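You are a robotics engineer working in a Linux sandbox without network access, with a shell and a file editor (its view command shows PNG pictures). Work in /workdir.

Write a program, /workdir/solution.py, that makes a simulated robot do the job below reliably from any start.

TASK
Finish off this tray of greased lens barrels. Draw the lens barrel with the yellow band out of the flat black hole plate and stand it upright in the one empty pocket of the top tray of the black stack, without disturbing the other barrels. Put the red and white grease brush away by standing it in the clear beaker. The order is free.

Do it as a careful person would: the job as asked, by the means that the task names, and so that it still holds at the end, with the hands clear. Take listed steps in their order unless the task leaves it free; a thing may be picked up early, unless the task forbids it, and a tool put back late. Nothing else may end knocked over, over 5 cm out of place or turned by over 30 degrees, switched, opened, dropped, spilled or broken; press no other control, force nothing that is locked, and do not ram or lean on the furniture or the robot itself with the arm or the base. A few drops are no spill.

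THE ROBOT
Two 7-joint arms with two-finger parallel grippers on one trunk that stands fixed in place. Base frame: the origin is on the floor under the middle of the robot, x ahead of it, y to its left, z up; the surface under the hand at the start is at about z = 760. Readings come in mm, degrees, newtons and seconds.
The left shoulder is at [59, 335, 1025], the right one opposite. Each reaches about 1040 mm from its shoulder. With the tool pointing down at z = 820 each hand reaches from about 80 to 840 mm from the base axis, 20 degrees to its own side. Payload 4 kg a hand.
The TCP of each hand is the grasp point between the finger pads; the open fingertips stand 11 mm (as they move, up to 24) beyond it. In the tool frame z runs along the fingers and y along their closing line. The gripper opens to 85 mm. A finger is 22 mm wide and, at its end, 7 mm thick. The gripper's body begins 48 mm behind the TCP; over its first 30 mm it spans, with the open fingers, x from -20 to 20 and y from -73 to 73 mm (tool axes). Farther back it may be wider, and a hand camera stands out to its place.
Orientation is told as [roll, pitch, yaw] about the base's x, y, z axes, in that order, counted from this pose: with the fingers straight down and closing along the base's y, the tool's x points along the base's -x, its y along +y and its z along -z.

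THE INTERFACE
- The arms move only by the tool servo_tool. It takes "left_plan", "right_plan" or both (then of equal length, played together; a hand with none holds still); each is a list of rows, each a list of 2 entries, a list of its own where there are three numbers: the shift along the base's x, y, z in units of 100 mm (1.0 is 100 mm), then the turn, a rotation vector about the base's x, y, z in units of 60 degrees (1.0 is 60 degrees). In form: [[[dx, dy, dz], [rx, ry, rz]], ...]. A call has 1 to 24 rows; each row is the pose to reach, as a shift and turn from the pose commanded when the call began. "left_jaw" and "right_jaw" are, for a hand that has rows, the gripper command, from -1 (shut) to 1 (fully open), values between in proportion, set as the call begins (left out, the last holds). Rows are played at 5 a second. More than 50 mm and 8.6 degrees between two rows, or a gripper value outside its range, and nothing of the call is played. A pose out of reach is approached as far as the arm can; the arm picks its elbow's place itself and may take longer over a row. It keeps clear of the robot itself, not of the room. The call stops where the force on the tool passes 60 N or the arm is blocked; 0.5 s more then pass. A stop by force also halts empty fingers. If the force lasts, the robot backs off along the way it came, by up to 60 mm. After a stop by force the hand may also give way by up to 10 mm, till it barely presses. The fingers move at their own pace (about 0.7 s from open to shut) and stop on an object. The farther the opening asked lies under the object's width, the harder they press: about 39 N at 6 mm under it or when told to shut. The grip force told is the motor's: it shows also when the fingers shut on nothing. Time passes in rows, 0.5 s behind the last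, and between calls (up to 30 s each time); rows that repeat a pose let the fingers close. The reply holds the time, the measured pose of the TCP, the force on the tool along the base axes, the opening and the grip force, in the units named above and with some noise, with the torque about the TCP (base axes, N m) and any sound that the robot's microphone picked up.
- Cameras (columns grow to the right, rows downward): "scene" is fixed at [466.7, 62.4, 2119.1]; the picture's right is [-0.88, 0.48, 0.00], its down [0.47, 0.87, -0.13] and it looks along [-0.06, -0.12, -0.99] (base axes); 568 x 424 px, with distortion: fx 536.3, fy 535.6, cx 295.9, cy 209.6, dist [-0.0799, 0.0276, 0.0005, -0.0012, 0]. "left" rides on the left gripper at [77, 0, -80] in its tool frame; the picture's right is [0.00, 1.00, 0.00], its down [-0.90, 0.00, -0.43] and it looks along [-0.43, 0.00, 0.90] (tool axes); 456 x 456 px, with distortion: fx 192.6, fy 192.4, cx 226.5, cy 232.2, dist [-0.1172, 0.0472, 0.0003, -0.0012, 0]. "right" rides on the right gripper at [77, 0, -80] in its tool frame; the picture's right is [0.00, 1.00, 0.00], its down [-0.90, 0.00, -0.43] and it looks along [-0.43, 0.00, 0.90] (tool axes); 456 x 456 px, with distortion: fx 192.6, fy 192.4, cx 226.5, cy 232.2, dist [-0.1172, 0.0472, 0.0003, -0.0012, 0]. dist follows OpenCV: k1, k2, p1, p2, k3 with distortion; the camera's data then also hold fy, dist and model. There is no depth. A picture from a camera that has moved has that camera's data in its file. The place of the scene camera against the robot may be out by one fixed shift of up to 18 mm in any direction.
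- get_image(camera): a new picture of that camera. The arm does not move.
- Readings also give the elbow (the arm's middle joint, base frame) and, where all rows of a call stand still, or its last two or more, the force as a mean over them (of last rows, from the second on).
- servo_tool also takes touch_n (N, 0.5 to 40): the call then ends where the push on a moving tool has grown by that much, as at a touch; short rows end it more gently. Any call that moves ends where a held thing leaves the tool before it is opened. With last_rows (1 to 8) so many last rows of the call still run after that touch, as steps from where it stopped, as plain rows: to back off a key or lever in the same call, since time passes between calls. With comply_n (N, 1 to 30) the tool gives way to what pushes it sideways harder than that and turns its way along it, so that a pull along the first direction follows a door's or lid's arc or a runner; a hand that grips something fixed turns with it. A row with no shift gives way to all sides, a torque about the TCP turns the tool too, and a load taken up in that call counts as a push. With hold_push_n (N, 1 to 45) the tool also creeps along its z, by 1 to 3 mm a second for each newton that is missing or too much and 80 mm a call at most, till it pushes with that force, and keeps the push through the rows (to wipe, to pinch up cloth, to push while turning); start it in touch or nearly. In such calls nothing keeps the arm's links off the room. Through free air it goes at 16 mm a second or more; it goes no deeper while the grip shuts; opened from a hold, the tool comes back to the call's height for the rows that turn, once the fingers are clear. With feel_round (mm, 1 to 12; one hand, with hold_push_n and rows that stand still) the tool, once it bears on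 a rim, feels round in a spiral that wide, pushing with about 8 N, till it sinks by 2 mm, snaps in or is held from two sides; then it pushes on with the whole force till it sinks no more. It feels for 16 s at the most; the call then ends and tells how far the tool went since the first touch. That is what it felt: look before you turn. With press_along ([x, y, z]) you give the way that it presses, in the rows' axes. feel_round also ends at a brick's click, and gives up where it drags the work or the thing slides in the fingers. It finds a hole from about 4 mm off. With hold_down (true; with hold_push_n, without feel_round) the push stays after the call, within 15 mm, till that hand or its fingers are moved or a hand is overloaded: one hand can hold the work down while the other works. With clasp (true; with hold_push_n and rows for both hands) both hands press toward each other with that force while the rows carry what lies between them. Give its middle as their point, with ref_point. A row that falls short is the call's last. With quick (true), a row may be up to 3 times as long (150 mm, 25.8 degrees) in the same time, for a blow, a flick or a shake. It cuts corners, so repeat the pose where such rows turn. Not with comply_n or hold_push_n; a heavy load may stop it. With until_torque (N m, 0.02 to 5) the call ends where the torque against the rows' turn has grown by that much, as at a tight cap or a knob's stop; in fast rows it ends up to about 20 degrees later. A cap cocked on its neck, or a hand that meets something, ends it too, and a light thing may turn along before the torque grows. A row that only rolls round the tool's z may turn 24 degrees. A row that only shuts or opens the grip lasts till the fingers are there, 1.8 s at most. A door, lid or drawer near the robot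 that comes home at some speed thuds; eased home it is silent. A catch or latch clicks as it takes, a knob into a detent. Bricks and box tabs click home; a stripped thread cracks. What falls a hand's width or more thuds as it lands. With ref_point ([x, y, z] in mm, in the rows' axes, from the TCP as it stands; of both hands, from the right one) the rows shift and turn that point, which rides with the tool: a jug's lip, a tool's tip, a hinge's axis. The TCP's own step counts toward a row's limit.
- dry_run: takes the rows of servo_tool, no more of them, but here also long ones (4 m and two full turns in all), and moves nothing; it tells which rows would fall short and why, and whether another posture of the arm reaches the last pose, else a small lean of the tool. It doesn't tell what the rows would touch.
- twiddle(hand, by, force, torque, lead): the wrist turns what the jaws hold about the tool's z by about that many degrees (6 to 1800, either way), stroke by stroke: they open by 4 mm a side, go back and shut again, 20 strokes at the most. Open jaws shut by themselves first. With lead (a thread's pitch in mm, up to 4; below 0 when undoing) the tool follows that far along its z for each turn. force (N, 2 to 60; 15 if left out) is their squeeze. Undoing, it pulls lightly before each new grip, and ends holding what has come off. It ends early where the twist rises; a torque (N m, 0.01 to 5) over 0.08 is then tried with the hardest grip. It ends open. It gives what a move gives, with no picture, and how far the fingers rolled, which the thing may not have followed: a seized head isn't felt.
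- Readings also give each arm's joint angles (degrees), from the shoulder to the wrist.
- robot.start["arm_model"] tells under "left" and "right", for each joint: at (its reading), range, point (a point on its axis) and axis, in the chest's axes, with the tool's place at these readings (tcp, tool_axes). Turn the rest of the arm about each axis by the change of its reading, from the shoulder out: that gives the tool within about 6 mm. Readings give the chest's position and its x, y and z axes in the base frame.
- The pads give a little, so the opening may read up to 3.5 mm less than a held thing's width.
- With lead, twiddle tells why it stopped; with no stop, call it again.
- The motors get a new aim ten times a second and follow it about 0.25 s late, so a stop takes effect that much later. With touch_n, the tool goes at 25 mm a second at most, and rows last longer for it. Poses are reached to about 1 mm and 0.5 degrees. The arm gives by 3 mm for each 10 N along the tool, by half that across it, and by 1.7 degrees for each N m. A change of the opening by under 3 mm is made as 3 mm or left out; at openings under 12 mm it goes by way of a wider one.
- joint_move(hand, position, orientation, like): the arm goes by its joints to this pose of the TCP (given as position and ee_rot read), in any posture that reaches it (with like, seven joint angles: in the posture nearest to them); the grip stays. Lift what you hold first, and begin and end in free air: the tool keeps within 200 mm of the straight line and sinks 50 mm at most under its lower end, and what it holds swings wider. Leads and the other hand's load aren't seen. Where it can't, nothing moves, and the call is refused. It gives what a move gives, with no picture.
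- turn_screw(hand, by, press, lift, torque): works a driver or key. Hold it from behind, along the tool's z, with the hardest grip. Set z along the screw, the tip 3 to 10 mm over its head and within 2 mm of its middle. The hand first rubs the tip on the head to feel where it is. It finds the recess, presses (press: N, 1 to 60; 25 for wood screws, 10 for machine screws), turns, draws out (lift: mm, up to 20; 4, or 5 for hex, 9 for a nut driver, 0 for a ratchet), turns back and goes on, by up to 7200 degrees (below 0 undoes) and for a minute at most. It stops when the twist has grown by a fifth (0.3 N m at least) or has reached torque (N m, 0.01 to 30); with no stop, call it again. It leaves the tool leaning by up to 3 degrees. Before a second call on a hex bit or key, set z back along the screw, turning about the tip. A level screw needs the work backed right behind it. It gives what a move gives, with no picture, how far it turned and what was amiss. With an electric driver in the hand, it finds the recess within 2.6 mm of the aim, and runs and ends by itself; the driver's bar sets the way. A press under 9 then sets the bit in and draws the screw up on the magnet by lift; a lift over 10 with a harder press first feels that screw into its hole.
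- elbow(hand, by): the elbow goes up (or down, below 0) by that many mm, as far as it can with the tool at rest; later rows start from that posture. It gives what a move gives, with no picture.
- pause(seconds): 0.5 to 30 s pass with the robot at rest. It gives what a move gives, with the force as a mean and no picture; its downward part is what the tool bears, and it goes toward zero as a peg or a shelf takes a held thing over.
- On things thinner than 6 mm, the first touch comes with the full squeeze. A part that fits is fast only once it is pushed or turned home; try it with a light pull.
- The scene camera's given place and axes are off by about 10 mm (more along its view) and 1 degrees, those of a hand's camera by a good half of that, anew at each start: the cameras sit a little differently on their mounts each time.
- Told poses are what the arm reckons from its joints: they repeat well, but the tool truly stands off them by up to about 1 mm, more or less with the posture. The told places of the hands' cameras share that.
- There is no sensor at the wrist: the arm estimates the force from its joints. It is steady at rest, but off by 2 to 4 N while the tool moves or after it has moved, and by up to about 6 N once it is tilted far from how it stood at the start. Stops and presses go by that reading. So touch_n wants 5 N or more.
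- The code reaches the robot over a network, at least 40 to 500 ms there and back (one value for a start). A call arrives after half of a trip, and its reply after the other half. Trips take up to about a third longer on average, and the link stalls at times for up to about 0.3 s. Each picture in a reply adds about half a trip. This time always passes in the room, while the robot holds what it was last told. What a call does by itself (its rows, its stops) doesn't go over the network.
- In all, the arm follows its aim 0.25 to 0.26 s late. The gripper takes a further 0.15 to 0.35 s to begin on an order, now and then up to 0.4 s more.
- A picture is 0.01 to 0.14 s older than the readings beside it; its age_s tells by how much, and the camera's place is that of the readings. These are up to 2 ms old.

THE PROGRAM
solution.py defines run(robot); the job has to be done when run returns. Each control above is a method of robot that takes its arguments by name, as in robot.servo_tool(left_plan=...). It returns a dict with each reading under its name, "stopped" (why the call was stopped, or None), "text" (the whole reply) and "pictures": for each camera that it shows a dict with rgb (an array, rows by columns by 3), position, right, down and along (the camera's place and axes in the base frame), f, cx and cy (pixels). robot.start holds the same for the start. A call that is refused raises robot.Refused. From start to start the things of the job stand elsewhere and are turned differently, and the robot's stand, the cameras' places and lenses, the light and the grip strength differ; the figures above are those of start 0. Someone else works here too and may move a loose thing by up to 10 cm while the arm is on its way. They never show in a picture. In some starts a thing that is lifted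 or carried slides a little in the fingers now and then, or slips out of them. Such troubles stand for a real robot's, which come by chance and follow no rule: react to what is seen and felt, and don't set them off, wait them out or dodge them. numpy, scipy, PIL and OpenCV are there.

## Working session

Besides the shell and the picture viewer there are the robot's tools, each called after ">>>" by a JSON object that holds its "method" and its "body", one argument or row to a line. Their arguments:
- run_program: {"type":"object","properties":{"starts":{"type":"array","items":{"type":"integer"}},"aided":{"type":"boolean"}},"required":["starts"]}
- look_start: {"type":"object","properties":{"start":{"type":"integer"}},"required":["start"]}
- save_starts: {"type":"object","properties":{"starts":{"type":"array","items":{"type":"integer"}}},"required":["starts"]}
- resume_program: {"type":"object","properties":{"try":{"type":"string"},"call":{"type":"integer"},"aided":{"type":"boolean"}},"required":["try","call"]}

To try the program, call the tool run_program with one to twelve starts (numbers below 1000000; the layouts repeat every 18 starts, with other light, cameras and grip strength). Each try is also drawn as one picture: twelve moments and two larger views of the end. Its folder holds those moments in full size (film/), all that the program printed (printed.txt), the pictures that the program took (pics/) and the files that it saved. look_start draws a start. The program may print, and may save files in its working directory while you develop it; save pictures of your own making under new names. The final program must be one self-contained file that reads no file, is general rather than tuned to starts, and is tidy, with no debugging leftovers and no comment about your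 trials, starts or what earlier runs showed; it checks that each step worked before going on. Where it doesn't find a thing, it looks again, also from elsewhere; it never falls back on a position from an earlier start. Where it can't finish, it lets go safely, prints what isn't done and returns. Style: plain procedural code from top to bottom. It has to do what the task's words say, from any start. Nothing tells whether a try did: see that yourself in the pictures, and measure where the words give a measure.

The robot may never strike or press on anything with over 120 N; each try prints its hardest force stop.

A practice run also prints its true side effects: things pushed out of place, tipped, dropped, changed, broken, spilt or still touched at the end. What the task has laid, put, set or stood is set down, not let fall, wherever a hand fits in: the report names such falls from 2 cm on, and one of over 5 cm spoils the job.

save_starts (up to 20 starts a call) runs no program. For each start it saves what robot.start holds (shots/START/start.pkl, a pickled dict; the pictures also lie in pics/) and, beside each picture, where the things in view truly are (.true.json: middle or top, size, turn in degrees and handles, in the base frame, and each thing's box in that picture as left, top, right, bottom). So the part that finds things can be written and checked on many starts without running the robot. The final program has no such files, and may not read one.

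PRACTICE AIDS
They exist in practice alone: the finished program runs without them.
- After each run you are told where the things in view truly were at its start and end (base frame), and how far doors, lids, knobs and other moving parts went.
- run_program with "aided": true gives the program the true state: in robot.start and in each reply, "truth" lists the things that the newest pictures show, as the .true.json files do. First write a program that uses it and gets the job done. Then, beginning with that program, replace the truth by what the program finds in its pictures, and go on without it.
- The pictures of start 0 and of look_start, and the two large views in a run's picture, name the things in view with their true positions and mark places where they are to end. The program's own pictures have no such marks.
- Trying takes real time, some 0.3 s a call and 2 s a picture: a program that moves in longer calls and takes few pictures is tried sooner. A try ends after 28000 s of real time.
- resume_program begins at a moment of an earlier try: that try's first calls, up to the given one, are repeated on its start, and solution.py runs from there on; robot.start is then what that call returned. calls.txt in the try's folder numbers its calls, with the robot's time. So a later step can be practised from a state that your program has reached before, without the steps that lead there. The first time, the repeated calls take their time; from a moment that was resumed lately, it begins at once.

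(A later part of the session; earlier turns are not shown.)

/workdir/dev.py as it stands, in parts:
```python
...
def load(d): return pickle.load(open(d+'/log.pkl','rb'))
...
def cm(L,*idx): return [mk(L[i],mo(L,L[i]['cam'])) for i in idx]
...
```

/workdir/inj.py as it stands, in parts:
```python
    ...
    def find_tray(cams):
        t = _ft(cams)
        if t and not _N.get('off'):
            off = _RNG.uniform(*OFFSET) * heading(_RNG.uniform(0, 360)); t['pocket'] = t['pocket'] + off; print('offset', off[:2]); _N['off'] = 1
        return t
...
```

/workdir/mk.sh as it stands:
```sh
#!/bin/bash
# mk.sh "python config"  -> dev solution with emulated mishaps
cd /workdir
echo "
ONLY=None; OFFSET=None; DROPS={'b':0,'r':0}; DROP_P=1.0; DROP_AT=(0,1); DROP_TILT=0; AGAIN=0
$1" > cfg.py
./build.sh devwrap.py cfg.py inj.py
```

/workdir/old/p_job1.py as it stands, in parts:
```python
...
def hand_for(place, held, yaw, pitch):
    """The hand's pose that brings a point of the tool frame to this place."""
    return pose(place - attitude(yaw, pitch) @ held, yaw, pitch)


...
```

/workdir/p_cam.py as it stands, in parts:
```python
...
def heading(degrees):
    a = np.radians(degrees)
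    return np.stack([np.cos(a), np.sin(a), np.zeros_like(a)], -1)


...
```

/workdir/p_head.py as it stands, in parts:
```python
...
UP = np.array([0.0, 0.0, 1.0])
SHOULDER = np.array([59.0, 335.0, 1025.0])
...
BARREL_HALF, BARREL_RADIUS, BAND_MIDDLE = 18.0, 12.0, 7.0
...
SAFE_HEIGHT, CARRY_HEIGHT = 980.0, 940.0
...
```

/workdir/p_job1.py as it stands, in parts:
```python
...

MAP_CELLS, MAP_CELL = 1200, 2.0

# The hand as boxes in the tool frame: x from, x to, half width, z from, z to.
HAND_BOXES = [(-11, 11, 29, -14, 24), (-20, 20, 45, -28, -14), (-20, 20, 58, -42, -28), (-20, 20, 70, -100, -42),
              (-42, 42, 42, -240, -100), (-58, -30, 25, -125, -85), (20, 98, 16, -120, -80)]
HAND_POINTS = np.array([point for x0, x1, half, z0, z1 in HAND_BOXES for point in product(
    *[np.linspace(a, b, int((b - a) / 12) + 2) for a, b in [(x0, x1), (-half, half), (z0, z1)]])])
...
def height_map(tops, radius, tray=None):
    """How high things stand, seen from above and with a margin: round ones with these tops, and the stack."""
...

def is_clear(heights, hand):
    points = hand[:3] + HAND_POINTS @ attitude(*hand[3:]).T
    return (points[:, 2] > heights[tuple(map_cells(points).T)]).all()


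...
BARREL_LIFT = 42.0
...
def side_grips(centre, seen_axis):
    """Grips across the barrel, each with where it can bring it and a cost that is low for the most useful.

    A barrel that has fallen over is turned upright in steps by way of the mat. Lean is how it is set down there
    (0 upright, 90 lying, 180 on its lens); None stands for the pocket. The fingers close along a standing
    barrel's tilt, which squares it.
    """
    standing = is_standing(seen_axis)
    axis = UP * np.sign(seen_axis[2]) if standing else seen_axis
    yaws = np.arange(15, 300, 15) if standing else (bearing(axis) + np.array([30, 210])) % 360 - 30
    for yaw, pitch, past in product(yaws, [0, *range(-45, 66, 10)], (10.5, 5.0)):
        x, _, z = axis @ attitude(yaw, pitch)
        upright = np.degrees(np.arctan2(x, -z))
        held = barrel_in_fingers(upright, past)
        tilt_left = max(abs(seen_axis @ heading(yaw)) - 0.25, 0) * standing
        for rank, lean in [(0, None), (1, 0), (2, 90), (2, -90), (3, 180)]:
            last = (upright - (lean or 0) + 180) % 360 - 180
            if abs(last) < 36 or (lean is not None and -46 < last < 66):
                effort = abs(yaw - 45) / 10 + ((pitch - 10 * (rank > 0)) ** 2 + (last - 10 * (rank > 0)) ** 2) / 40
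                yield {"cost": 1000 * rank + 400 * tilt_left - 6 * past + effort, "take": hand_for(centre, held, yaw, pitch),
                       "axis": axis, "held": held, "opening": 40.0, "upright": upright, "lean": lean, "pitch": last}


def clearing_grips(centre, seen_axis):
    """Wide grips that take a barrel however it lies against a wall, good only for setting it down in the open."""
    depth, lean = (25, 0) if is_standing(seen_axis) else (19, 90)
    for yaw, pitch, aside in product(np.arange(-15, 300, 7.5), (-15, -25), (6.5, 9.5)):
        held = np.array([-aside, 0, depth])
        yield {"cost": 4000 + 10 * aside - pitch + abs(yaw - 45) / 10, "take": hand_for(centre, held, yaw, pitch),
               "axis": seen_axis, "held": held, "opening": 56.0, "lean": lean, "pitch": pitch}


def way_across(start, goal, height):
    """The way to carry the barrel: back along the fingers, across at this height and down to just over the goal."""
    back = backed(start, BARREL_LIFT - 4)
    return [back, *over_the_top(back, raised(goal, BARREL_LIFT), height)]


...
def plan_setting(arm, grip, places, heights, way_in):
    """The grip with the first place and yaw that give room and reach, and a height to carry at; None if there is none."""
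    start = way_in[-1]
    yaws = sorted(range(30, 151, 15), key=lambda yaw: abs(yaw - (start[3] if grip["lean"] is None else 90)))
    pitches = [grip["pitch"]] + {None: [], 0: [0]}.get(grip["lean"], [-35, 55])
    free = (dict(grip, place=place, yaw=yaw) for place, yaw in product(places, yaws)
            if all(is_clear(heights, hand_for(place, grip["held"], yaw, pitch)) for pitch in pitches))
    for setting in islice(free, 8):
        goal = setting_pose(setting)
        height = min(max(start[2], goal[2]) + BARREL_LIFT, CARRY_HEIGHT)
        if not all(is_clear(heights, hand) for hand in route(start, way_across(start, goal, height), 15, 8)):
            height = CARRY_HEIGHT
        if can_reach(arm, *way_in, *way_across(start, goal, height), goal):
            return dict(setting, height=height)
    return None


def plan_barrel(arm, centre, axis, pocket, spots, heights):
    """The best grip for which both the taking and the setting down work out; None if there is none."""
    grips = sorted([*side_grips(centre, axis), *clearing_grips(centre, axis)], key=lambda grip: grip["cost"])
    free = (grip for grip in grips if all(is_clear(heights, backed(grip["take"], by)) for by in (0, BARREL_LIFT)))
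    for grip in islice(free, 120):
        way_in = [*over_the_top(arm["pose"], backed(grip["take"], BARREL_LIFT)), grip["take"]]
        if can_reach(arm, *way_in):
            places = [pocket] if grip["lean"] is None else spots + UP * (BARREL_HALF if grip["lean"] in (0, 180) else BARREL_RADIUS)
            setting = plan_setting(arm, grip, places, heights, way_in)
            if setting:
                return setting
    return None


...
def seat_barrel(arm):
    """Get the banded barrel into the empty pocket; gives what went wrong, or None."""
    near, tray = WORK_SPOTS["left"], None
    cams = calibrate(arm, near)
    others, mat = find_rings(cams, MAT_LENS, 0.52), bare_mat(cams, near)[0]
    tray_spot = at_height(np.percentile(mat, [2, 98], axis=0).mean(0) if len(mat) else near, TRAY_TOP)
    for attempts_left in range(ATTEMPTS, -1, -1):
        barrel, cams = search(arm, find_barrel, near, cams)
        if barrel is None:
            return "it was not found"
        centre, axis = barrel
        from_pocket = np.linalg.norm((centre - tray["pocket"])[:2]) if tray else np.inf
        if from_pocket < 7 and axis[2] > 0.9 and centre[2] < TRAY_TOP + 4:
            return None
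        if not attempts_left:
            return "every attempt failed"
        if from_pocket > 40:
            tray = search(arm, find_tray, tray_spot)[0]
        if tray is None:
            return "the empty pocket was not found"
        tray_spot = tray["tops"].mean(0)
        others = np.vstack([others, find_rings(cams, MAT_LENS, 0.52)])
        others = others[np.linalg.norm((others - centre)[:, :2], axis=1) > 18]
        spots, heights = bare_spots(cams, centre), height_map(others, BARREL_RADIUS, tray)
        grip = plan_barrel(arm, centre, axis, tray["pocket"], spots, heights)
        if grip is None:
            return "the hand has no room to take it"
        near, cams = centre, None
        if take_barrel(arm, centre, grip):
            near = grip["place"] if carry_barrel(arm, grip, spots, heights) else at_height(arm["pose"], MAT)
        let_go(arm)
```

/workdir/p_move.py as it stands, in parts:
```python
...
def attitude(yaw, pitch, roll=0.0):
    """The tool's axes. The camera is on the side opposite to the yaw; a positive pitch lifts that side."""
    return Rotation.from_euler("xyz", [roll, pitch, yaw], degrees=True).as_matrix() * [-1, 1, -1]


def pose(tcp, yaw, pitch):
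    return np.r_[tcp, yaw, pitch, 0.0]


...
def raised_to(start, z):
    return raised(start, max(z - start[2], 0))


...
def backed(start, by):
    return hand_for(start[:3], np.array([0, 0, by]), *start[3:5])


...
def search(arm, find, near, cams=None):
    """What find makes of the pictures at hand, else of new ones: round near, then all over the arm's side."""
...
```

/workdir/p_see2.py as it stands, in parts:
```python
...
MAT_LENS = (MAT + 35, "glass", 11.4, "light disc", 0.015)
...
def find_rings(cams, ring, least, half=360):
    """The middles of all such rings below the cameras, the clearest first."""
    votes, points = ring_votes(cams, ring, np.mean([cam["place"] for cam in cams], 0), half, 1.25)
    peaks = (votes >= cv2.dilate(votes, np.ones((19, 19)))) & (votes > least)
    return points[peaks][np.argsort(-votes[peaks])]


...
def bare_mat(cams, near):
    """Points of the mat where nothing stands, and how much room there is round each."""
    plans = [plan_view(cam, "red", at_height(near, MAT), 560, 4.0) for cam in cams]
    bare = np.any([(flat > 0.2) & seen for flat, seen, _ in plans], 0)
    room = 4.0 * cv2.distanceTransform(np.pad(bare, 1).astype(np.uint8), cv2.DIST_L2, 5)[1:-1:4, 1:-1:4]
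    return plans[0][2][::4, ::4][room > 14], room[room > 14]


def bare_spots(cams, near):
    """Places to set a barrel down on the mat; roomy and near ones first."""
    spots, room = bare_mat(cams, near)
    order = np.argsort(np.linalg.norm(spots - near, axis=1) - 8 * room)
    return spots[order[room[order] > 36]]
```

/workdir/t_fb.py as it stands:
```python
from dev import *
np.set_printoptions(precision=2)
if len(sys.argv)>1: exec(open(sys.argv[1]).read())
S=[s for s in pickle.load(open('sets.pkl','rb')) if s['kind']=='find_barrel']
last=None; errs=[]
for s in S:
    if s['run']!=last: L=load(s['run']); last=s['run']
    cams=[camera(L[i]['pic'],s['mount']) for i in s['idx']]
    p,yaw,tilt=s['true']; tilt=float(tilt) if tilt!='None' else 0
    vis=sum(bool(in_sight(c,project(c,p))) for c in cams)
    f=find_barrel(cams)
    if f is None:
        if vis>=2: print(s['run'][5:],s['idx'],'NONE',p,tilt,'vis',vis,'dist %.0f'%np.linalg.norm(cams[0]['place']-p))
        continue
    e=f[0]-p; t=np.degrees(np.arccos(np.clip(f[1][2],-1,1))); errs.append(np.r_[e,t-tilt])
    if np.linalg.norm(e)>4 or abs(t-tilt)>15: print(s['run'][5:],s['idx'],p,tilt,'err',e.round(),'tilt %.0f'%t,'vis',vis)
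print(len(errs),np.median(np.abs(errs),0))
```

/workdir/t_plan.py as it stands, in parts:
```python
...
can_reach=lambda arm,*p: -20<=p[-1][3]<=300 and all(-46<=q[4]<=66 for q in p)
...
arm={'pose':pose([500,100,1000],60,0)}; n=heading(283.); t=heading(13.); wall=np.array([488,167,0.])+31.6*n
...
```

```bash
cd /workdir; python3 - <<'E'
s=open('p_job1.py').read()
s=s.replace('''product(np.arange(-15, 300, 7.5), (-15, -25), (6.5, 9.5)):
        held = np.array([-aside, 0, depth])
        yield {"cost": 4000 + 10 * aside - pitch + abs(yaw - 45) / 10, "take"''','''product(np.arange(-15, 300, 7.5), (-5, -15, -25), (0, 3.5, 6.5, 9.5)):
        held = np.array([-aside, 0, depth])
        yield {"cost": 4000 + 6 * aside - pitch + 60 * abs(seen_axis @ heading(yaw + 90)), "take"''')
s=s.replace('''        if can_reach(arm, *way_in, *way_across(start, goal, height), goal):''','''        if can_reach(arm, *way_in, *way_across(start, goal, height), goal, raised_to(backed(goal, BARREL_LIFT), SAFE_HEIGHT)):''')
s=s.replace("from_pocket < 7 and axis[2] > 0.9","from_pocket < 20 and axis[2] > 0.93")
s=s.replace("MAT_LENS, 0.52","MAT_LENS, 0.55")
s=s.replace("bare_spots(cams, centre)","bare_spots(cams, centre, arm[\"shoulder\"])")
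open('p_job1.py','w').write(s)
s=open('p_see2.py').read()
a=s.index('def bare_spots')
s=s[:a]+'''def bare_spots(cams, near, shoulder):
    """Places within easy reach to set a barrel down on the mat; roomy and near ones first."""
    spots, room = bare_mat(cams, near)
    order = np.argsort(np.linalg.norm(spots - near, axis=1) - 8 * np.minimum(room, 56))
    good = (room > 32) & (np.linalg.norm((spots - shoulder)[:, :2], axis=1) < 620)
    return spots[order[good[order]]]
'''
open('p_see2.py','w').write(s)
E
cat t_plan.py
```

```text
exec(open('dev.py').read())
can_reach=lambda arm,*p: -20<=p[-1][3]<=300 and all(-46<=q[4]<=66 for q in p)
L=load('runs/014_start10'); cams=cm(L,8,9,10,11); tray=find_tray(cams); others=find_rings(cm(L,*range(8)),MAT_LENS,0.52)
others=others[np.linalg.norm((others-[484,44,0])[:,:2],axis=1)>18]
heights=height_map(others,BARREL_RADIUS,tray); spots=bare_spots(cm(L,*range(8)),np.array([484,100,790.]))
arm={'pose':pose([500,100,1000],60,0)}; n=heading(283.); t=heading(13.); wall=np.array([488,167,0.])+31.6*n
print('map edge beyond wall',[next(d for d in np.arange(-5,15,.5) if heights[tuple(map_cells(wall+s*t+d*n))]<800) for s in (-20,20,60,100)])
t0=time.time()
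for along in (-20,20,70):
  for extra in (-2,4,15):
    row=[]
    for axis in [UP,-UP]+[heading(13.+a) for a in range(0,360,30)]:
        d=12 if abs(axis[2]) else 18*abs(axis@n)+11*abs(axis@t)
        c=at_height(wall+along*t+(d+extra)*n,790 if abs(axis[2]) else 784)
        g=plan_barrel(arm,c,axis,tray['pocket'],spots,heights)
        row.append('   --  ' if g is None else f"{int(g['cost']+500)//1000}:{g['take'][4]:3.0f}{'L' if g['height']<900 else 'H'} ")
    print(along,extra,''.join(row))
print(time.time()-t0)
L=load('runs/014_start16')
for idx in [(14,15,16,17),(18,19,20,21)]: print(find_barrel(cm(L,*idx)))
```

```bash
cd /workdir; cat > t_plan.py <<'E'
exec(open('dev.py').read())
import collections
can_reach=lambda arm,*p: all(-20<=q[3]<=300 and -46<=q[4]<=66 for q in p[1:])
L=load('runs/014_start10'); cams=cm(L,8,9,10,11); tray=find_tray(cams); others=find_rings(cm(L,*range(8)),MAT_LENS,0.55)
others=others[np.linalg.norm((others-[484,44,0])[:,:2],axis=1)>18]
heights=height_map(others,BARREL_RADIUS,tray); c8=cm(L,*range(8))
arm={'pose':pose([500,100,1000],60,0)}; n=heading(283.); t=heading(13.); corner=np.array([488,167,0.])+31.6*n-31.6*t
rng=np.random.default_rng(1); cnt=collections.Counter(); im=cv2.cvtColor((heights[750:950,550:750]>0).astype(np.uint8)*120,cv2.COLOR_GRAY2BGR); im=cv2.resize(im,None,fx=4,fy=4,interpolation=cv2.INTER_NEAREST)
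spots=bare_spots(c8,np.array([484,100,790.]),SHOULDER); print(len(spots),spots[:3])
N=0
while N<300:
    c=np.array([480,110,0.])+rng.normal(size=3)*[40,40,0]; u=rng.random()
    axis=UP if u<0.25 else -UP if u<0.4 else heading(rng.uniform(0,360)); c[2]=790 if u<0.4 else 784
    pts=np.array([c+12*heading(a) for a in range(0,360,20)] if u<0.4 else [c+a*axis+b*np.cross(UP,axis) for a in np.linspace(-17,17,7) for b in np.linspace(-11,11,5)])
    if (((pts-corner)@n<0)&((pts-corner)@t>0)).any() or np.linalg.norm((pts[:,None]-others)[...,:2],axis=2).min()<12: continue
    N+=1
    g=plan_barrel(arm,c,axis,tray['pocket'],spots,heights)
    k=None if g is None else int(g['cost']+300)//1000; cnt[('up' if u<0.25 else 'inv' if u<0.4 else 'lie',k)]+=1
    px=lambda p:(int((p[1]/2+50+.5)*4),int((p[0]/2-150+.5)*4)); col={None:(0,0,255),4:(0,200,255),0:(0,255,0)}.get(k,(255,200,0))
    cv2.circle(im,px(c),3,col,-1)
    if k is None: cv2.line(im,px(c-17*axis),px(c+17*axis),col,1)
print(sorted(cnt.items(),key=str)); cv2.imwrite('v/a.png',im)
E
time python3 t_plan.py
```

```text
85 [[404. 148. 772.]
 [404. 164. 772.]
 [404. 132. 772.]]
[(('inv', 2), 45), (('inv', 3), 3), (('lie', 0), 15), (('lie', 1), 27), (('lie', 2), 67), (('lie', 4), 69), (('up', 0), 74)]
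real	0m13.468s
user	0m13.492s
sys	0m0.160s
```

View /workdir/v/a.png

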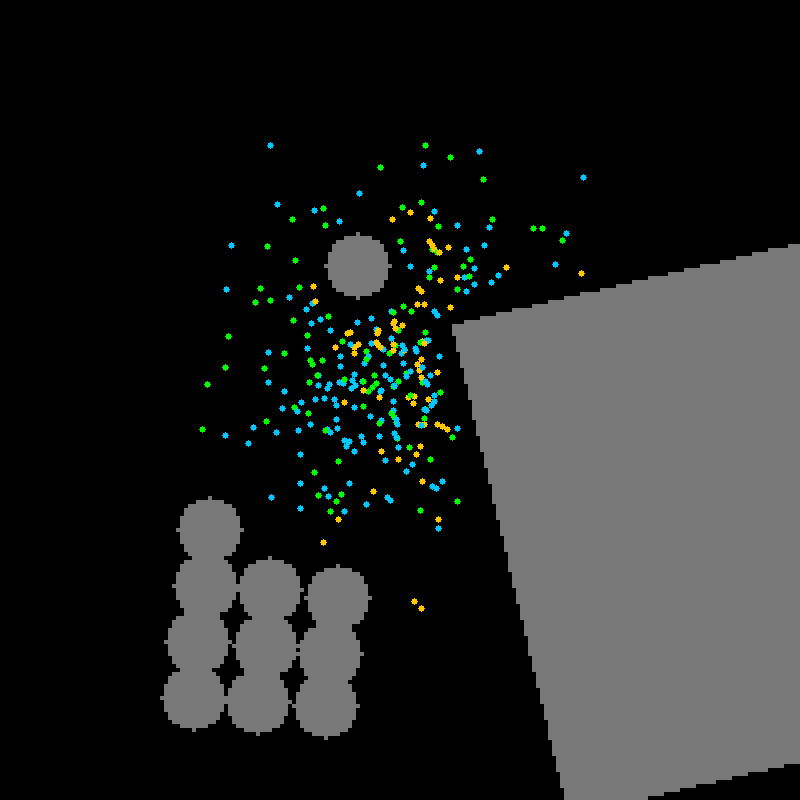

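```bash
cd /workdir; python3 - <<'E'
s=open('p_job1.py').read()
s=s.replace('''def is_clear(heights, hand):
    points = hand[:3] + HAND_POINTS @ attitude(*hand[3:]).T
''','''def is_clear(heights, hand, opening=OPENING):
    wider = np.sign(HAND_POINTS) * [0, (opening - OPENING) / 2, 0]
    points = hand[:3] + (HAND_POINTS + wider) @ attitude(*hand[3:]).T
''')
s=s.replace('''MAP_CELLS, MAP_CELL = 1200, 2.0

# The hand as boxes in the tool frame: x from, x to, half width, z from, z to.
''','''MAP_CELLS, MAP_CELL = 1200, 2.0
OPENING = 40.0

# The hand at that opening as boxes in the tool frame: x from, x to, half width, z from, z to.
''')
s=s.replace('"opening": 40.0','"opening": OPENING')
s=s.replace('''        held = np.array([-aside, 0, depth])
        yield {"cost": 4000 + 6 * aside - pitch + 60 * abs(seen_axis @ heading(yaw + 90)), "take": hand_for(centre, held, yaw, pitch),
               "axis": seen_axis, "held": held, "opening": 56.0,''','''        held, askew = np.array([-aside, 0, depth]), abs(seen_axis @ heading(yaw + 90))
        yield {"cost": 4000 + 6 * aside - pitch + 60 * askew, "take": hand_for(centre, held, yaw, pitch),
               "axis": seen_axis, "held": held, "opening": OPENING + min(30 * askew, 16),''')
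s=s.replace('''is_clear(heights, backed(grip["take"], by)) for by''','''is_clear(heights, backed(grip["take"], by), grip["opening"]) for by''')
open('p_job1.py','w').write(s)
E
python3 t_plan.py; ./mk.sh "ONLY='barrel'; DROPS={'b':1,'r':0}; DROP_AT=(0.3,1); DROP_TILT=45"
```

```text
85 [[404. 148. 772.]
 [404. 164. 772.]
 [404. 132. 772.]]
[(('inv', 2), 45), (('inv', 3), 3), (('lie', 0), 15), (('lie', 1), 27), (('lie', 2), 67), (('lie', 4), 69), (('up', 0), 74)]
```

>>> {"method": "run_program", "body": {
  "starts": [17,4,10,12,3,9],
  "aided": true
}}

```text
start 17: the program ran to its end; ended at 220 s after 135 calls; force stops 0; side effects: none; picture: runs/017_start17/film.png
truly, at the start (base frame, mm): sample lens barrel middle [484.0, 94.0, 790.0], turned -90.0 degrees; front right pocket top [488.0, 217.0, 854.0], turned -77.0 degrees; grease brush middle [434.0, -161.0, 764.0], turned 65.0 degrees; beaker top [750.0, -120.0, 764.0], turned -90.0 degrees; lens barrel middle [478.0, 261.0, 872.0], turned -90.0 degrees; lens barrel middle [468.0, 305.0, 872.0], turned -90.0 degrees; lens barrel middle [533.0, 228.0, 872.0], turned -90.0 degrees; lens barrel middle [523.0, 272.0, 872.0], turned -90.0 degrees; lens barrel middle [458.0, 349.0, 872.0], turned -90.0 degrees; lens barrel middle [513.0, 315.0, 872.0], turned -90.0 degrees; lens barrel middle [503.0, 359.0, 872.0], turned -90.0 degrees; lens barrel middle [578.0, 238.0, 872.0], turned -90.0 degrees; lens barrel middle [568.0, 282.0, 872.0], turned -90.0 degrees; lens barrel middle [558.0, 326.0, 872.0], turned -90.0 degrees; top blister tray middle [562.0, 303.0, 862.0], turned -77.0 degrees; lens barrel middle [548.0, 370.0, 872.0], turned -90.0 degrees
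truly, at the end (base frame, mm): sample lens barrel middle [494.0, 215.0, 872.0], turned -152.0 degrees; front right pocket top [492.0, 216.0, 854.0], turned -78.0 degrees; grease brush middle [434.0, -161.0, 764.0], turned 65.0 degrees; beaker top [750.0, -120.0, 764.0], turned -90.0 degrees; lens barrel middle [463.0, 348.0, 872.0], turned -91.0 degrees; lens barrel middle [508.0, 358.0, 872.0], turned -91.0 degrees; lens barrel middle [472.0, 304.0, 872.0], turned -91.0 degrees; lens barrel middle [553.0, 368.0, 872.0], turned -91.0 degrees; lens barrel middle [518.0, 314.0, 872.0], turned -91.0 degrees; lens barrel middle [563.0, 324.0, 872.0], turned -91.0 degrees; lens barrel middle [482.0, 260.0, 872.0], turned -91.0 degrees; greased lens barrel middle [597.0, 377.0, 872.0], turned -137.0 degrees; lens barrel middle [527.0, 270.0, 872.0], turned -91.0 degrees; top blister tray middle [567.0, 302.0, 862.0], turned -78.0 degrees; greased lens barrel middle [607.0, 334.0, 872.0], turned -128.0 degrees; lens barrel middle [572.0, 280.0, 872.0], turned -91.0 degrees
36 true [484.  94. 790.] 0 err [-1.  1.  1.] tilt 7 ([45.0, 0.0], None, 0, [489.0, 216.0, 872.0], 45, 40.0, 940)
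51 drop at [487. 175. 940.] -> [481. 162. 784.] 57.0 90
51 ['carry_barrel'] emulated: the held thing left the tool
72 true [481. 162. 784.] 90 err [-0.  1.  0.] tilt 90 ([98.0, -5.0], 90, -5, [401.0, 67.0, 784.0], 135, 56.0, 845)
113 true [402.  67. 784.] 90 err [-0. -0.  0.] tilt 90 ([4.0, -35.0], 0, 55, [386.0, 115.0, 790.0], 105, 40.0, 857)
163 true [387. 113. 790.] 0 err [-0.  1.  1.] tilt 3 ([45.0, 0.0], None, 0, [488.0, 218.0, 872.0], 45, 40.0, 940)
198 feel [494.4, 216.4, 898.7]
t 220 pics 47 takes 4/0

start 4: the program ran to its end; ended at 279 s after 183 calls; force stops 0; side effects: none; picture: runs/017_start4/film.png
truly, at the start (base frame, mm): sample lens barrel middle [534.0, 44.0, 790.0], turned -90.0 degrees; front right pocket top [538.0, 167.0, 854.0], turned -77.0 degrees; grease brush middle [484.0, -211.0, 764.0], turned 65.0 degrees; beaker top [801.0, -131.0, 764.0], turned 103.0 degrees; lens barrel middle [528.0, 211.0, 872.0], turned -90.0 degrees; lens barrel middle [518.0, 255.0, 872.0], turned -90.0 degrees; lens barrel middle [583.0, 178.0, 872.0], turned -90.0 degrees; lens barrel middle [573.0, 222.0, 872.0], turned -90.0 degrees; lens barrel middle [508.0, 299.0, 872.0], turned -90.0 degrees; lens barrel middle [563.0, 265.0, 872.0], turned -90.0 degrees; lens barrel middle [628.0, 188.0, 872.0], turned -90.0 degrees; lens barrel middle [553.0, 309.0, 872.0], turned -90.0 degrees; lens barrel middle [618.0, 232.0, 872.0], turned -90.0 degrees; lens barrel middle [484.0, 78.0, 790.0], turned -150.0 degrees; lens barrel middle [608.0, 276.0, 872.0], turned -90.0 degrees; top blister tray middle [612.0, 253.0, 862.0], turned -77.0 degrees
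truly, at the end (base frame, mm): sample lens barrel middle [537.0, 166.0, 872.0], turned -6.0 degrees; front right pocket top [538.0, 167.0, 854.0], turned -77.0 degrees; grease brush middle [484.0, -211.0, 764.0], turned 65.0 degrees; beaker top [801.0, -131.0, 764.0], turned 103.0 degrees; lens barrel middle [508.0, 299.0, 872.0], turned -90.0 degrees; lens barrel middle [553.0, 309.0, 872.0], turned -90.0 degrees; lens barrel middle [518.0, 255.0, 872.0], turned -90.0 degrees; lens barrel middle [598.0, 320.0, 872.0], turned -90.0 degrees; lens barrel middle [563.0, 266.0, 872.0], turned -90.0 degrees; lens barrel middle [608.0, 276.0, 872.0], turned -90.0 degrees; lens barrel middle [528.0, 211.0, 872.0], turned -90.0 degrees; greased lens barrel middle [642.0, 330.0, 872.0], turned -136.0 degrees; lens barrel middle [573.0, 222.0, 872.0], turned -90.0 degrees; black mesh dust cover middle [512.0, -371.0, 794.0], its own corners [[447.0, -328.0, 762.0], [408.0, -426.0, 763.0], [606.0, -470.0, 765.0], [604.0, -278.0, 762.0]], 65% lying open; clear tray cover middle [519.0, -609.0, 858.0], turned -100.0 degrees; top blister tray middle [612.0, 254.0, 862.0], turned -77.0 degrees
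30 ['seat_barrel'] left short
38 true [534.  44. 790.] 0 err [0. 1. 0.] tilt 6 ([45.0, 0.0], None, 0, [539.0, 167.0, 872.0], 45, 40.0, 940)
55 drop at [539. 166. 940.] -> [634. 138. 784.] 61.0 90
55 ['carry_barrel'] emulated: the held thing left the tool
68 ['seat_barrel'] left short
76 true [634. 138. 784.] 90 err [ 1.  0. -0.] tilt 90 ([105.0, -15.0], 90, -15, [459.0, 10.0, 784.0], 150, 56.0, 844)
116 ['seat_barrel'] left short
116 true [459.  10. 784.] 90 err [0. 1. 1.] tilt 90 ([14.0, 5.0], -90, 5, [443.0, 107.0, 784.0], 120, 40.0, 841)
161 ['seat_barrel'] left short
161 true [445. 105. 784.] 90 err [-0.  1.  1.] tilt 90 ([303.0, -35.0], 0, 55, [445.0, 26.0, 790.0], 120, 40.0, 857)
216 ['seat_barrel'] left short
216 true [446.  24. 790.] 0 err [0. 2. 0.] tilt 4 ([45.0, 0.0], None, 0, [539.0, 167.0, 872.0], 45, 40.0, 940)
236 ['seat_barrel'] left short
244 true [421.  82. 790.] 0 err [-0.  1.  0.] tilt 1 ([45.0, 0.0], None, 0, [539.0, 167.0, 872.0], 45, 40.0, 940)
t 279 pics 65 takes 6/0

start 10: the program ran to its end; ended at 104 s after 75 calls; force stops 0; side effects: sample was dropped, not set down; picture: runs/017_start10/film.png
truly, at the start (base frame, mm): sample lens barrel middle [484.0, 44.0, 790.0], turned -90.0 degrees; front right pocket top [488.0, 167.0, 854.0], turned -77.0 degrees; grease brush middle [434.0, -211.0, 764.0], turned 65.0 degrees; beaker top [750.0, -170.0, 764.0], turned -90.0 degrees; lens barrel middle [478.0, 211.0, 872.0], turned -90.0 degrees; lens barrel middle [533.0, 178.0, 872.0], turned -90.0 degrees; lens barrel middle [468.0, 255.0, 872.0], turned -90.0 degrees; lens barrel middle [523.0, 222.0, 872.0], turned -90.0 degrees; lens barrel middle [513.0, 266.0, 872.0], turned -90.0 degrees; lens barrel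 middle [578.0, 188.0, 872.0], turned -90.0 degrees; lens barrel middle [458.0, 299.0, 872.0], turned -90.0 degrees; lens barrel middle [568.0, 232.0, 872.0], turned -90.0 degrees; lens barrel middle [503.0, 309.0, 872.0], turned -90.0 degrees; lens barrel middle [558.0, 276.0, 872.0], turned -90.0 degrees; top blister tray middle [562.0, 254.0, 862.0], turned -77.0 degrees; greased lens barrel middle [622.0, 198.0, 872.0], turned -137.0 degrees
truly, at the end (base frame, mm): sample lens barrel middle [490.0, 164.0, 872.0], turned -129.0 degrees; front right pocket top [489.0, 165.0, 854.0], turned -77.0 degrees; grease brush middle [434.0, -211.0, 764.0], turned 65.0 degrees; beaker top [750.0, -170.0, 764.0], turned -90.0 degrees; lens barrel middle [459.0, 297.0, 872.0], turned -90.0 degrees; lens barrel middle [504.0, 307.0, 872.0], turned -90.0 degrees; lens barrel middle [549.0, 318.0, 872.0], turned -90.0 degrees; lens barrel middle [469.0, 253.0, 872.0], turned -90.0 degrees; lens barrel middle [514.0, 263.0, 872.0], turned -90.0 degrees; greased lens barrel middle [594.0, 327.0, 872.0], turned -136.0 degrees; lens barrel middle [559.0, 274.0, 872.0], turned -90.0 degrees; greased lens barrel middle [604.0, 283.0, 872.0], turned -128.0 degrees; lens barrel middle [479.0, 210.0, 872.0], turned -90.0 degrees; lens barrel middle [524.0, 220.0, 872.0], turned -90.0 degrees; top blister tray middle [564.0, 251.0, 862.0], turned -77.0 degrees; lens barrel middle [569.0, 230.0, 872.0], turned -90.0 degrees
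33 true [484.  44. 790.] 0 err [-1.  0.  1.] tilt 3 ([45.0, 0.0], None, 0, [488.0, 167.0, 872.0], 60, 40.0, 940)
49 drop at [488. 167. 939.] -> [505. 125. 790.] -127.0 0
49 ['carry_barrel'] emulated: the held thing left the tool
67 true [505. 125. 790.] 0 err [-1.  1.  1.] tilt 2 ([105.0, -15.0], None, -15, [488.0, 167.0, 872.0], 105, 40.0, 940)
88 ['lower_barrel'] stopped in row 1 (left hand): it sank and bears again, or is held from two sides
88 feel [492.3, 159.2, 901.6]
t 104 pics 29 takes 2/0

start 12: the program ran to its end; ended at 370 s after 235 calls; force stops 0; side effects: none; picture: runs/017_start12/film.png
truly, at the start (base frame, mm): sample lens barrel middle [534.0, 44.0, 790.0], turned -90.0 degrees; front right pocket top [538.0, 167.0, 854.0], turned -77.0 degrees; grease brush middle [484.0, -211.0, 764.0], turned 65.0 degrees; beaker top [858.0, -118.0, 764.0], turned -77.0 degrees; lens barrel middle [528.0, 211.0, 872.0], turned -90.0 degrees; lens barrel middle [583.0, 178.0, 872.0], turned -90.0 degrees; lens barrel middle [518.0, 255.0, 872.0], turned -90.0 degrees; lens barrel middle [573.0, 222.0, 872.0], turned -90.0 degrees; folded white wipe middle [457.0, -141.0, 765.0], its own corners [[461.0, -79.0, 761.0], [454.0, -79.0, 762.0], [450.0, -81.0, 763.0], [461.0, -83.0, 764.0]], 28% lying open; lens barrel middle [563.0, 265.0, 872.0], turned -90.0 degrees; lens barrel middle [508.0, 299.0, 872.0], turned -90.0 degrees; lens barrel middle [628.0, 188.0, 872.0], turned -90.0 degrees; lens barrel middle [618.0, 232.0, 872.0], turned -90.0 degrees; lens barrel middle [553.0, 309.0, 872.0], turned -90.0 degrees; lens barrel middle [608.0, 276.0, 872.0], turned -90.0 degrees; top blister tray middle [612.0, 253.0, 862.0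], turned -77.0 degrees
truly, at the end (base frame, mm): sample lens barrel middle [537.0, 166.0, 872.0], turned -11.0 degrees; front right pocket top [538.0, 167.0, 854.0], turned -77.0 degrees; grease brush middle [484.0, -211.0, 764.0], turned 65.0 degrees; beaker top [858.0, -118.0, 764.0], turned -77.0 degrees; lens barrel middle [508.0, 299.0, 872.0], turned -90.0 degrees; lens barrel middle [553.0, 309.0, 872.0], turned -90.0 degrees; lens barrel middle [518.0, 255.0, 872.0], turned -90.0 degrees; lens barrel middle [598.0, 320.0, 872.0], turned -90.0 degrees; lens barrel middle [563.0, 265.0, 872.0], turned -90.0 degrees; lens barrel middle [608.0, 276.0, 872.0], turned -90.0 degrees; lens barrel middle [528.0, 211.0, 872.0], turned -90.0 degrees; greased lens barrel middle [642.0, 330.0, 872.0], turned -136.0 degrees; lens barrel middle [573.0, 222.0, 872.0], turned -90.0 degrees; black mesh dust cover middle [512.0, -371.0, 794.0], its own corners [[447.0, -328.0, 762.0], [408.0, -426.0, 763.0], [606.0, -470.0, 765.0], [604.0, -278.0, 762.0]], 65% lying open; clear tray cover middle [519.0, -609.0, 858.0], turned -100.0 degrees; top blister tray middle [612.0, 253.0, 862.0], turned -77.0 degrees
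33 ['seat_barrel'] left short
43 true [534.  44. 790.] 0 err [-1.  1.  0.] tilt 4 ([45.0, 0.0], None, 0, [538.0, 167.0, 872.0], 60, 40.0, 940)
62 drop at [538. 167. 940.] -> [586.  80. 787.] 90.0 85
62 ['carry_barrel'] emulated: the held thing left the tool
76 ['seat_barrel'] left short
86 true [586.  80. 787.] 85 err [-0.  0.  1.] tilt 90 ([-18.0, 5.0], 90, 5, [458.0, 16.0, 784.0], 150, 40.0, 844)
137 ['seat_barrel'] left short
137 true [459.  15. 784.] 90 err [-1.  1. -0.] tilt 90 ([147.0, 5.0], 90, 5, [442.0, 112.0, 784.0], 105, 40.0, 840)
177 ['seat_barrel'] left short
177 true [423.  61. 784.] 90 err [-0.  0.  0.] tilt 90 ([143.0, 5.0], 90, 5, [455.0, -3.0, 784.0], 135, 40.0, 841)
223 ['seat_barrel'] left short
223 true [454.  -3. 784.] 90 err [-1.  1.  0.] tilt 90 ([134.0, 5.0], 90, 5, [437.0, 62.0, 784.0], 105, 40.0, 841)
276 ['seat_barrel'] left short
276 true [437.  61. 784.] 90 err [-1.  1. -0.] tilt 90 ([105.0, -35.0], 0, 55, [452.0, -2.0, 790.0], 90, 40.0, 857)
326 ['seat_barrel'] left short
326 true [453.  -2. 790.] 0 err [-1.  1.  0.] tilt 3 ([45.0, 0.0], None, 0, [538.0, 167.0, 872.0], 45, 40.0, 940)
t 370 pics 74 takes 7/0

start 3: the program ran to its end; ended at 96 s after 66 calls; force stops 0; side effects: none; picture: runs/017_start3/film.png
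truly, at the start (base frame, mm): sample lens barrel middle [484.0, 44.0, 790.0], turned -90.0 degrees; front right pocket top [488.0, 167.0, 854.0], turned -77.0 degrees; grease brush middle [434.0, -211.0, 764.0], turned 65.0 degrees; beaker top [803.0, -165.0, 764.0], turned 170.0 degrees; lens barrel middle [478.0, 211.0, 872.0], turned -90.0 degrees; lens barrel middle [533.0, 178.0, 872.0], turned -90.0 degrees; lens barrel middle [523.0, 222.0, 872.0], turned -90.0 degrees; lens barrel middle [468.0, 255.0, 872.0], turned -90.0 degrees; lens barrel middle [578.0, 188.0, 872.0], turned -90.0 degrees; lens barrel middle [513.0, 265.0, 872.0], turned -90.0 degrees; lens barrel middle [568.0, 232.0, 872.0], turned -90.0 degrees; lens barrel middle [458.0, 299.0, 872.0], turned -90.0 degrees; top blister tray middle [562.0, 253.0, 862.0], turned -77.0 degrees; greased lens barrel middle [622.0, 198.0, 872.0], turned -137.0 degrees; lens barrel middle [558.0, 276.0, 872.0], turned -90.0 degrees; lens barrel middle [503.0, 309.0, 872.0], turned -90.0 degrees
truly, at the end (base frame, mm): sample lens barrel middle [489.0, 168.0, 872.0], turned -86.0 degrees; front right pocket top [488.0, 167.0, 854.0], turned -77.0 degrees; grease brush middle [434.0, -211.0, 764.0], turned 65.0 degrees; beaker top [803.0, -165.0, 764.0], turned 170.0 degrees; lens barrel middle [458.0, 299.0, 872.0], turned -90.0 degrees; lens barrel middle [503.0, 309.0, 872.0], turned -90.0 degrees; lens barrel middle [548.0, 320.0, 872.0], turned -90.0 degrees; lens barrel middle [468.0, 255.0, 872.0], turned -90.0 degrees; lens barrel middle [513.0, 265.0, 872.0], turned -90.0 degrees; greased lens barrel middle [592.0, 330.0, 872.0], turned -136.0 degrees; lens barrel middle [558.0, 276.0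, 872.0], turned -90.0 degrees; greased lens barrel middle [602.0, 286.0, 872.0], turned -128.0 degrees; lens barrel middle [478.0, 211.0, 872.0], turned -90.0 degrees; lens barrel middle [523.0, 222.0, 872.0], turned -90.0 degrees; greased lens barrel middle [637.0, 340.0, 872.0], turned 155.0 degrees; top blister tray middle [562.0, 253.0, 862.0], turned -77.0 degrees
39 true [484.  44. 790.] 0 err [0. 1. 0.] tilt 4 ([45.0, 0.0], None, 0, [489.0, 168.0, 872.0], 45, 40.0, 940)
53 drop at [489. 168. 940.] -> [496. 191. 890.] -87.0 0
53 ['carry_barrel'] emulated: the held thing left the tool
62 true [496. 191. 890.] 0 err [1. 1. 1.] tilt 2 ([60.0, -5.0], None, -5, [489.0, 168.0, 872.0], 60, 40.0, 940)
t 96 pics 25 takes 2/0

start 9: the program ran to its end; ended at 106 s after 74 calls; force stops 0; side effects: none; picture: runs/017_start9/film.png
truly, at the start (base frame, mm): sample lens barrel middle [484.0, -6.0, 790.0], turned -90.0 degrees; front right pocket top [488.0, 117.0, 854.0], turned -77.0 degrees; grease brush middle [434.0, -261.0, 764.0], turned 65.0 degrees; beaker top [750.0, -220.0, 764.0], turned -90.0 degrees; lens barrel middle [533.0, 128.0, 872.0], turned -90.0 degrees; lens barrel middle [478.0, 161.0, 872.0], turned -90.0 degrees; lens barrel middle [523.0, 172.0, 872.0], turned -90.0 degrees; lens barrel middle [468.0, 205.0, 872.0], turned -90.0 degrees; lens barrel middle [578.0, 138.0, 872.0], turned -90.0 degrees; lens barrel middle [513.0, 215.0, 872.0], turned -90.0 degrees; lens barrel middle [568.0, 182.0, 872.0], turned -90.0 degrees; lens barrel middle [458.0, 249.0, 872.0], turned -90.0 degrees; greased lens barrel middle [622.0, 148.0, 872.0], turned -137.0 degrees; top blister tray middle [562.0, 203.0, 862.0],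 turned -77.0 degrees; lens barrel middle [558.0, 226.0, 872.0], turned -90.0 degrees; black mesh dust cover middle [462.0, -421.0, 794.0], its own corners [[397.0, -378.0, 762.0], [358.0, -476.0, 763.0], [556.0, -520.0, 765.0], [554.0, -328.0, 762.0]], 65% lying open
truly, at the end (base frame, mm): sample lens barrel middle [489.0, 117.0, 872.0], turned -117.0 degrees; front right pocket top [488.0, 117.0, 854.0], turned -77.0 degrees; grease brush middle [434.0, -261.0, 764.0], turned 65.0 degrees; beaker top [750.0, -220.0, 764.0], turned -90.0 degrees; lens barrel middle [503.0, 259.0, 872.0], turned -90.0 degrees; lens barrel middle [458.0, 249.0, 872.0], turned -90.0 degrees; lens barrel middle [548.0, 270.0, 872.0], turned -90.0 degrees; greased lens barrel middle [592.0, 280.0, 872.0], turned -136.0 degrees; lens barrel middle [513.0, 216.0, 872.0], turned -90.0 degrees; lens barrel middle [468.0, 205.0, 872.0], turned -90.0 degrees; lens barrel middle [558.0, 226.0, 872.0], turned -90.0 degrees; black mesh dust cover middle [462.0, -421.0, 794.0], its own corners [[397.0, -378.0, 762.0], [358.0, -476.0, 763.0], [556.0, -520.0, 765.0], [554.0, -328.0, 762.0]], 65% lying open; greased lens barrel middle [637.0, 290.0, 872.0], turned 154.0 degrees; greased lens barrel middle [602.0, 236.0, 872.0], turned -128.0 degrees; top blister tray middle [562.0, 204.0, 862.0], turned -77.0 degrees; lens barrel middle [523.0, 172.0, 872.0], turned -90.0 degrees
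31 ['seat_barrel'] left short
39 true [484.  -6. 790.] 0 err [-1. -0.  1.] tilt 5 ([45.0, 0.0], None, 0, [489.0, 116.0, 872.0], 45, 40.0, 940)
54 drop at [488. 117. 940.] -> [499.  75. 790.] -117.0 0
54 ['carry_barrel'] emulated: the held thing left the tool
74 true [499.  75. 790.] 0 err [-0.  0.  1.] tilt 1 ([105.0, -15.0], None, -15, [488.0, 116.0, 872.0], 105, 40.0, 940)
t 106 pics 29 takes 2/0
```

```bash
cd /workdir; awk '$1>163' runs/017_start17/log.txt | grep -v 'dry\|find_r\|plan_b' | cut -c1-215 | sed -n '4,32p'; echo; awk '$1>68' runs/017_start10/log.txt | grep -v 'dry\|find_r\|plan_b' | cut -c1-215 | sed -n '1,28p'
```

```text
 169.1  = shows_barrel True
 172.5    l 12 [387.7 114.  816.2] [-0.3  0.2 44.9] gap 40.3 0.0 F [0.3 0.7 0.5] [  0  42 -50 114  46  46  59]  
 174.0    l 1 [387.4 114.2 817. ] [-0.4  0.1 44.9] gap 23.9 26.4 F [ 1.3 -0.2  1.5] [  0  42 -50 114  45  46  59]  
 174.0  = take_barrel  True cpu 0.04
 174.0 > carry_barrel
 174.0    pic 41 left carry_barrel
 174.0  = see_held_barrel  [-2.15, 0.09, 18.23, 0.41] cpu 0.02
 176.8    l 8 [488.2 218.2 939.7] [ 0.4 -0.1 44.9] gap 23.9 25.7 F [ 0.4 -0.3  1.3] [-22  38 -61  95  35  69  88]  
 176.8       T sample lens barrel [487.0, 217.0, 913.0] -153.0 1
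 176.8    pic 42 left carry_barrel
 176.8  = see_held_barrel  [-2.4, 0.35, 19.46, 1.35] cpu 0.02
 176.8  = measure_ring (872.0, 'light') [[486.67, 217.29, 872.0], 0.78] cpu 0.00
 176.8 > lower_barrel
 180.0    l 13 [488.6 216.3 911. ] [-0.3  0.2 45.4] gap 23.9 25.7 F [-0.3 -1.   1.7] [-22  40 -60  98  38  65  86] stopped in row 10 (left hand): the force on the tool changed by as much as was asked; the  
 180.0       T sample lens barrel [488.0, 215.0, 884.0] -153.0 0
 198.1    l 1 [494.4 216.4 898.7] [-0.2 -0.1 45.4] gap 23.9 26.4 F [-0.9  2.1  7.5] [-20  41 -58  98  38  63  86]  
 198.1    FEEL ['the left tool went since the first touch: [6.0, -0.6, 0.0]']
 198.1       T sample lens barrel [494.0, 215.0, 872.0] -152.0 0
 198.1       T front right pocket [492.0, 216.0, 854.0] -78.0 None
 200.0    l 1 [494.4 216.2 898.8] [-0.2 -0.1 45.4] gap 33.5 0.0 F [-0.1 -1.1  0.3] [-21  41 -58  98  38  63  86]  
 201.1    l 2 [493.7 213.9 937.9] [ 0.1  0.1 45.3] gap 33.5 0.0 F [-0.7 -0.5  1.1] [-21  38 -60  94  35  69  88]  
 201.1  = lower_barrel  True cpu 0.05
 201.1  = carry_barrel  True cpu 0.12
 201.1 > let_go
 201.1  = let_go  None cpu 0.00
 202.8    l 5 [ 458.   193.8 1052.9] [ -0.3 -18.   39.8] gap 33.5 0.1 F [ 0.7 -0.8  1.7] [-15  21 -63  95  38  77  85]  
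 202.8    pic 43 left seat_barrel
 205.2    l 7 [ 484.3  178.5 1051.8] [  0.2 -18.2  84.6] gap 33.5 0.0 F [-1.2 -1.2  1.2] [  4  32 -47  75  36  95  46]  
 205.2    pic 44 left seat_barrel

  71.1    l 12 [510.7 103.6 859.5] [ -0.3 -15.  104.8] gap 40.0 0.0 F [-1.3 -0.5  0.4] [ 17  48 -30  77  32  75  22]  
  71.1    pic 22 left take_barrel
  71.1  = fit_barrel [[503.71, 127.09, 790.52], [0.0, 0.0, 1.0], 0.5]
  71.1  = shows_barrel True
  74.4    l 13 [506.9 116.3 818.4] [  0.2 -14.8 105.2] gap 40.0 0.1 F [0.3 0.6 1.2] [ 16  50 -29  81  33  69  20]  
  75.8    l 1 [506.9 116.2 818.6] [  0.2 -14.8 105.2] gap 23.6 25.3 F [0.3 0.7 1.5] [ 16  50 -29  81  33  69  20]  
  75.8  = take_barrel  True cpu 0.04
  75.8 > carry_barrel
  75.8    pic 23 left carry_barrel
  75.8  = see_held_barrel  [-8.86, -0.0, 22.39, -20.13] cpu 0.02
  77.7    l 6 [489.8 155.7 942.3] [  0.  -15.  105.1] gap 23.6 24.3 F [ 0.2 -0.6 -1. ] [ 11  37 -31  81  28  80  28]  
  77.7       T sample lens barrel [488.0, 165.0, 914.0] -127.0 0
  77.7    pic 24 left carry_barrel
  77.7  = see_held_barrel  [-8.44, 0.45, 22.23, -18.31] cpu 0.02
  77.7  = measure_ring (872.0, 'light') [[487.35, 166.1, 872.0], 0.91] cpu 0.00
  77.7 > lower_barrel
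  80.3    l 13 [491.5 155.1 913.7] [  0.1 -15.  105.1] gap 23.6 24.8 F [-0.5  2.5  1.9] [ 11  40 -32  83  29  77  26] stopped in row 10 (left hand): the force on the tool changed by as much as was asked; the  
  80.3       T sample lens barrel [489.0, 164.0, 885.0] -127.0 0
  88.2    l 1 [492.3 159.2 901.6] [  0.2 -15.5 105.1] gap 23.6 25.1 F [1.2 0.4 1.6] [ 11  40 -31  84  30  76  26] stopped in row 1 (left hand): it sank and bears again, or is held from two sides; the comm 
  88.2    FEEL ['the left tool went since the first touch: [0.7, 4.3, -11.9]', 'stopped in row 1 (left hand): it sank and bears again, or is held from two sides; the commanded pose is now the measured one']
  88.2       T sample lens barrel [490.0, 167.0, 873.0] -129.0 9
  88.2       T front right pocket [489.0, 165.0, 854.0] -77.0 None
  89.4    l 1 [492.4 159.1 901.5] [  0.2 -15.6 105.1] gap 33.6 0.1 F [1.3 0.5 1.7] [ 11  40 -31  84  30  76  26]  
  89.4       T sample lens barrel [490.0, 164.0, 872.0] -129.0 0
  90.4    l 2 [494.6 147.8 942.2] [  0.2 -15.6 105.1] gap 33.6 0.0 F [-0.7  0.7  0.3] [ 12  39 -31  79  28  82  28]  
  90.4  = lower_barrel  True cpu 0.03
  90.4  = carry_barrel  True cpu 0.09
  90.4 > let_go
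```

```bash
cd /workdir; ls runs/017_start17; sed -n '120,124p' runs/017_start17/calls.txt | cut -c1-400; cat > t_x.py <<'E'
import glob,re,numpy as np
np.set_printoptions(precision=1,suppress=True)
for d in sorted(glob.glob('runs/01[2-7]*')):
    T=open(d+'/log.txt').read().split('\n'); P=B=None; g=None
    for i,l in enumerate(T):
        m=re.search(r'T front right pocket \[(.*)\]',l)
        if m: P=np.array(eval(m[1]))
        m=re.search(r"= plan_barrel  (.*) cpu",l)
        if m: g=eval(m[1])
        m=re.search(r'T sample lens barrel \[(.*)\]',l)
        if m: B=np.array(eval(m[1]))
        m=re.search(r' l \d+ \[(.*?)\] \[(.*?)\]',l)
        if m:
            p=np.array(m[1].split(),float); e=np.array(m[2].split(),float)
            if '> lower_barrel' in T[i-1] and g['lean'] is None and g['pitch']==0 and 'height' in g:
                m2=re.search(r'T sample lens barrel \[(.*)\]',T[i+1]); B2=np.array(eval(m2[1])) if m2 else B
                pl=np.array(g['place'])
                print(d[5:].ljust(13),'est-true',(pl-P)[:2],'hover',(last-pl)[:2],'low',(p-pl)[:2],p[2],'rot',laste[:2],e[:2],'barrel-tcp',(B-last)[:2],(B2-p)[:2])
            last=p; laste=e
E
python3 t_x.py
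```

```text
calls.txt
film
film.png
log.pkl
log.txt
pics
printed.txt
solution.py
120 174.3 s get_image
121 176.8 s servo_tool
122 177.1 s get_image
123 180.0 s servo_tool
124 198.1 s servo_tool
014_start13   est-true [ 1.  -1.1] hover [ 0.5 -0.3] low [-0.4  0.9] 898.6 rot [ 0.  -0.2] [-0.4  0.4] barrel-tcp [0.5 0.4] [0.4 0.2]
014_start15   est-true [0.3 0.9] hover [-0.9 -0.2] low [-0.  0.] 898.5 rot [-0.1 -0.2] [-0.1 -0.2] barrel-tcp [-0.4 -0.7] [-0.3 -1.9]
015_start12   est-true [-0.7 -0.2] hover [-1.2  0.1] low [-0.1 -2.3] 914.5 rot [ 0.  -0.3] [-0.1 -9.9] barrel-tcp [-0.1 -0.9] [0.8 3.5]
015_start12   est-true [-6.7 -2.2] hover [-0.4  0.1] low [ 0.2 -0.2] 916.5 rot [ 0.  -0.1] [-0.2  0.4] barrel-tcp [0.1 0.1] [-0.5 -0.6]
017_start12   est-true [-0.2  0.5] hover [0.1 0.3] low [-0.5 -0.8] 900.7 rot [-0.1 -0.1] [ 0.  -0.1] barrel-tcp [-0.9 -0.8] [-0.3 -0.7]
017_start17   est-true [-0.1  0.6] hover [0.3 0.6] low [ 0.7 -1.3] 911.0 rot [ 0.4 -0.1] [-0.3  0.2] barrel-tcp [-1.2 -1.2] [-0.6 -1.3]
017_start4    est-true [0.6 0. ] hover [ 0.5 -0. ] low [-0.5 -0.2] 898.7 rot [-0.1  0. ] [0.2 0.4] barrel-tcp [-1.1 -1. ] [-1.1 -0.8]
```

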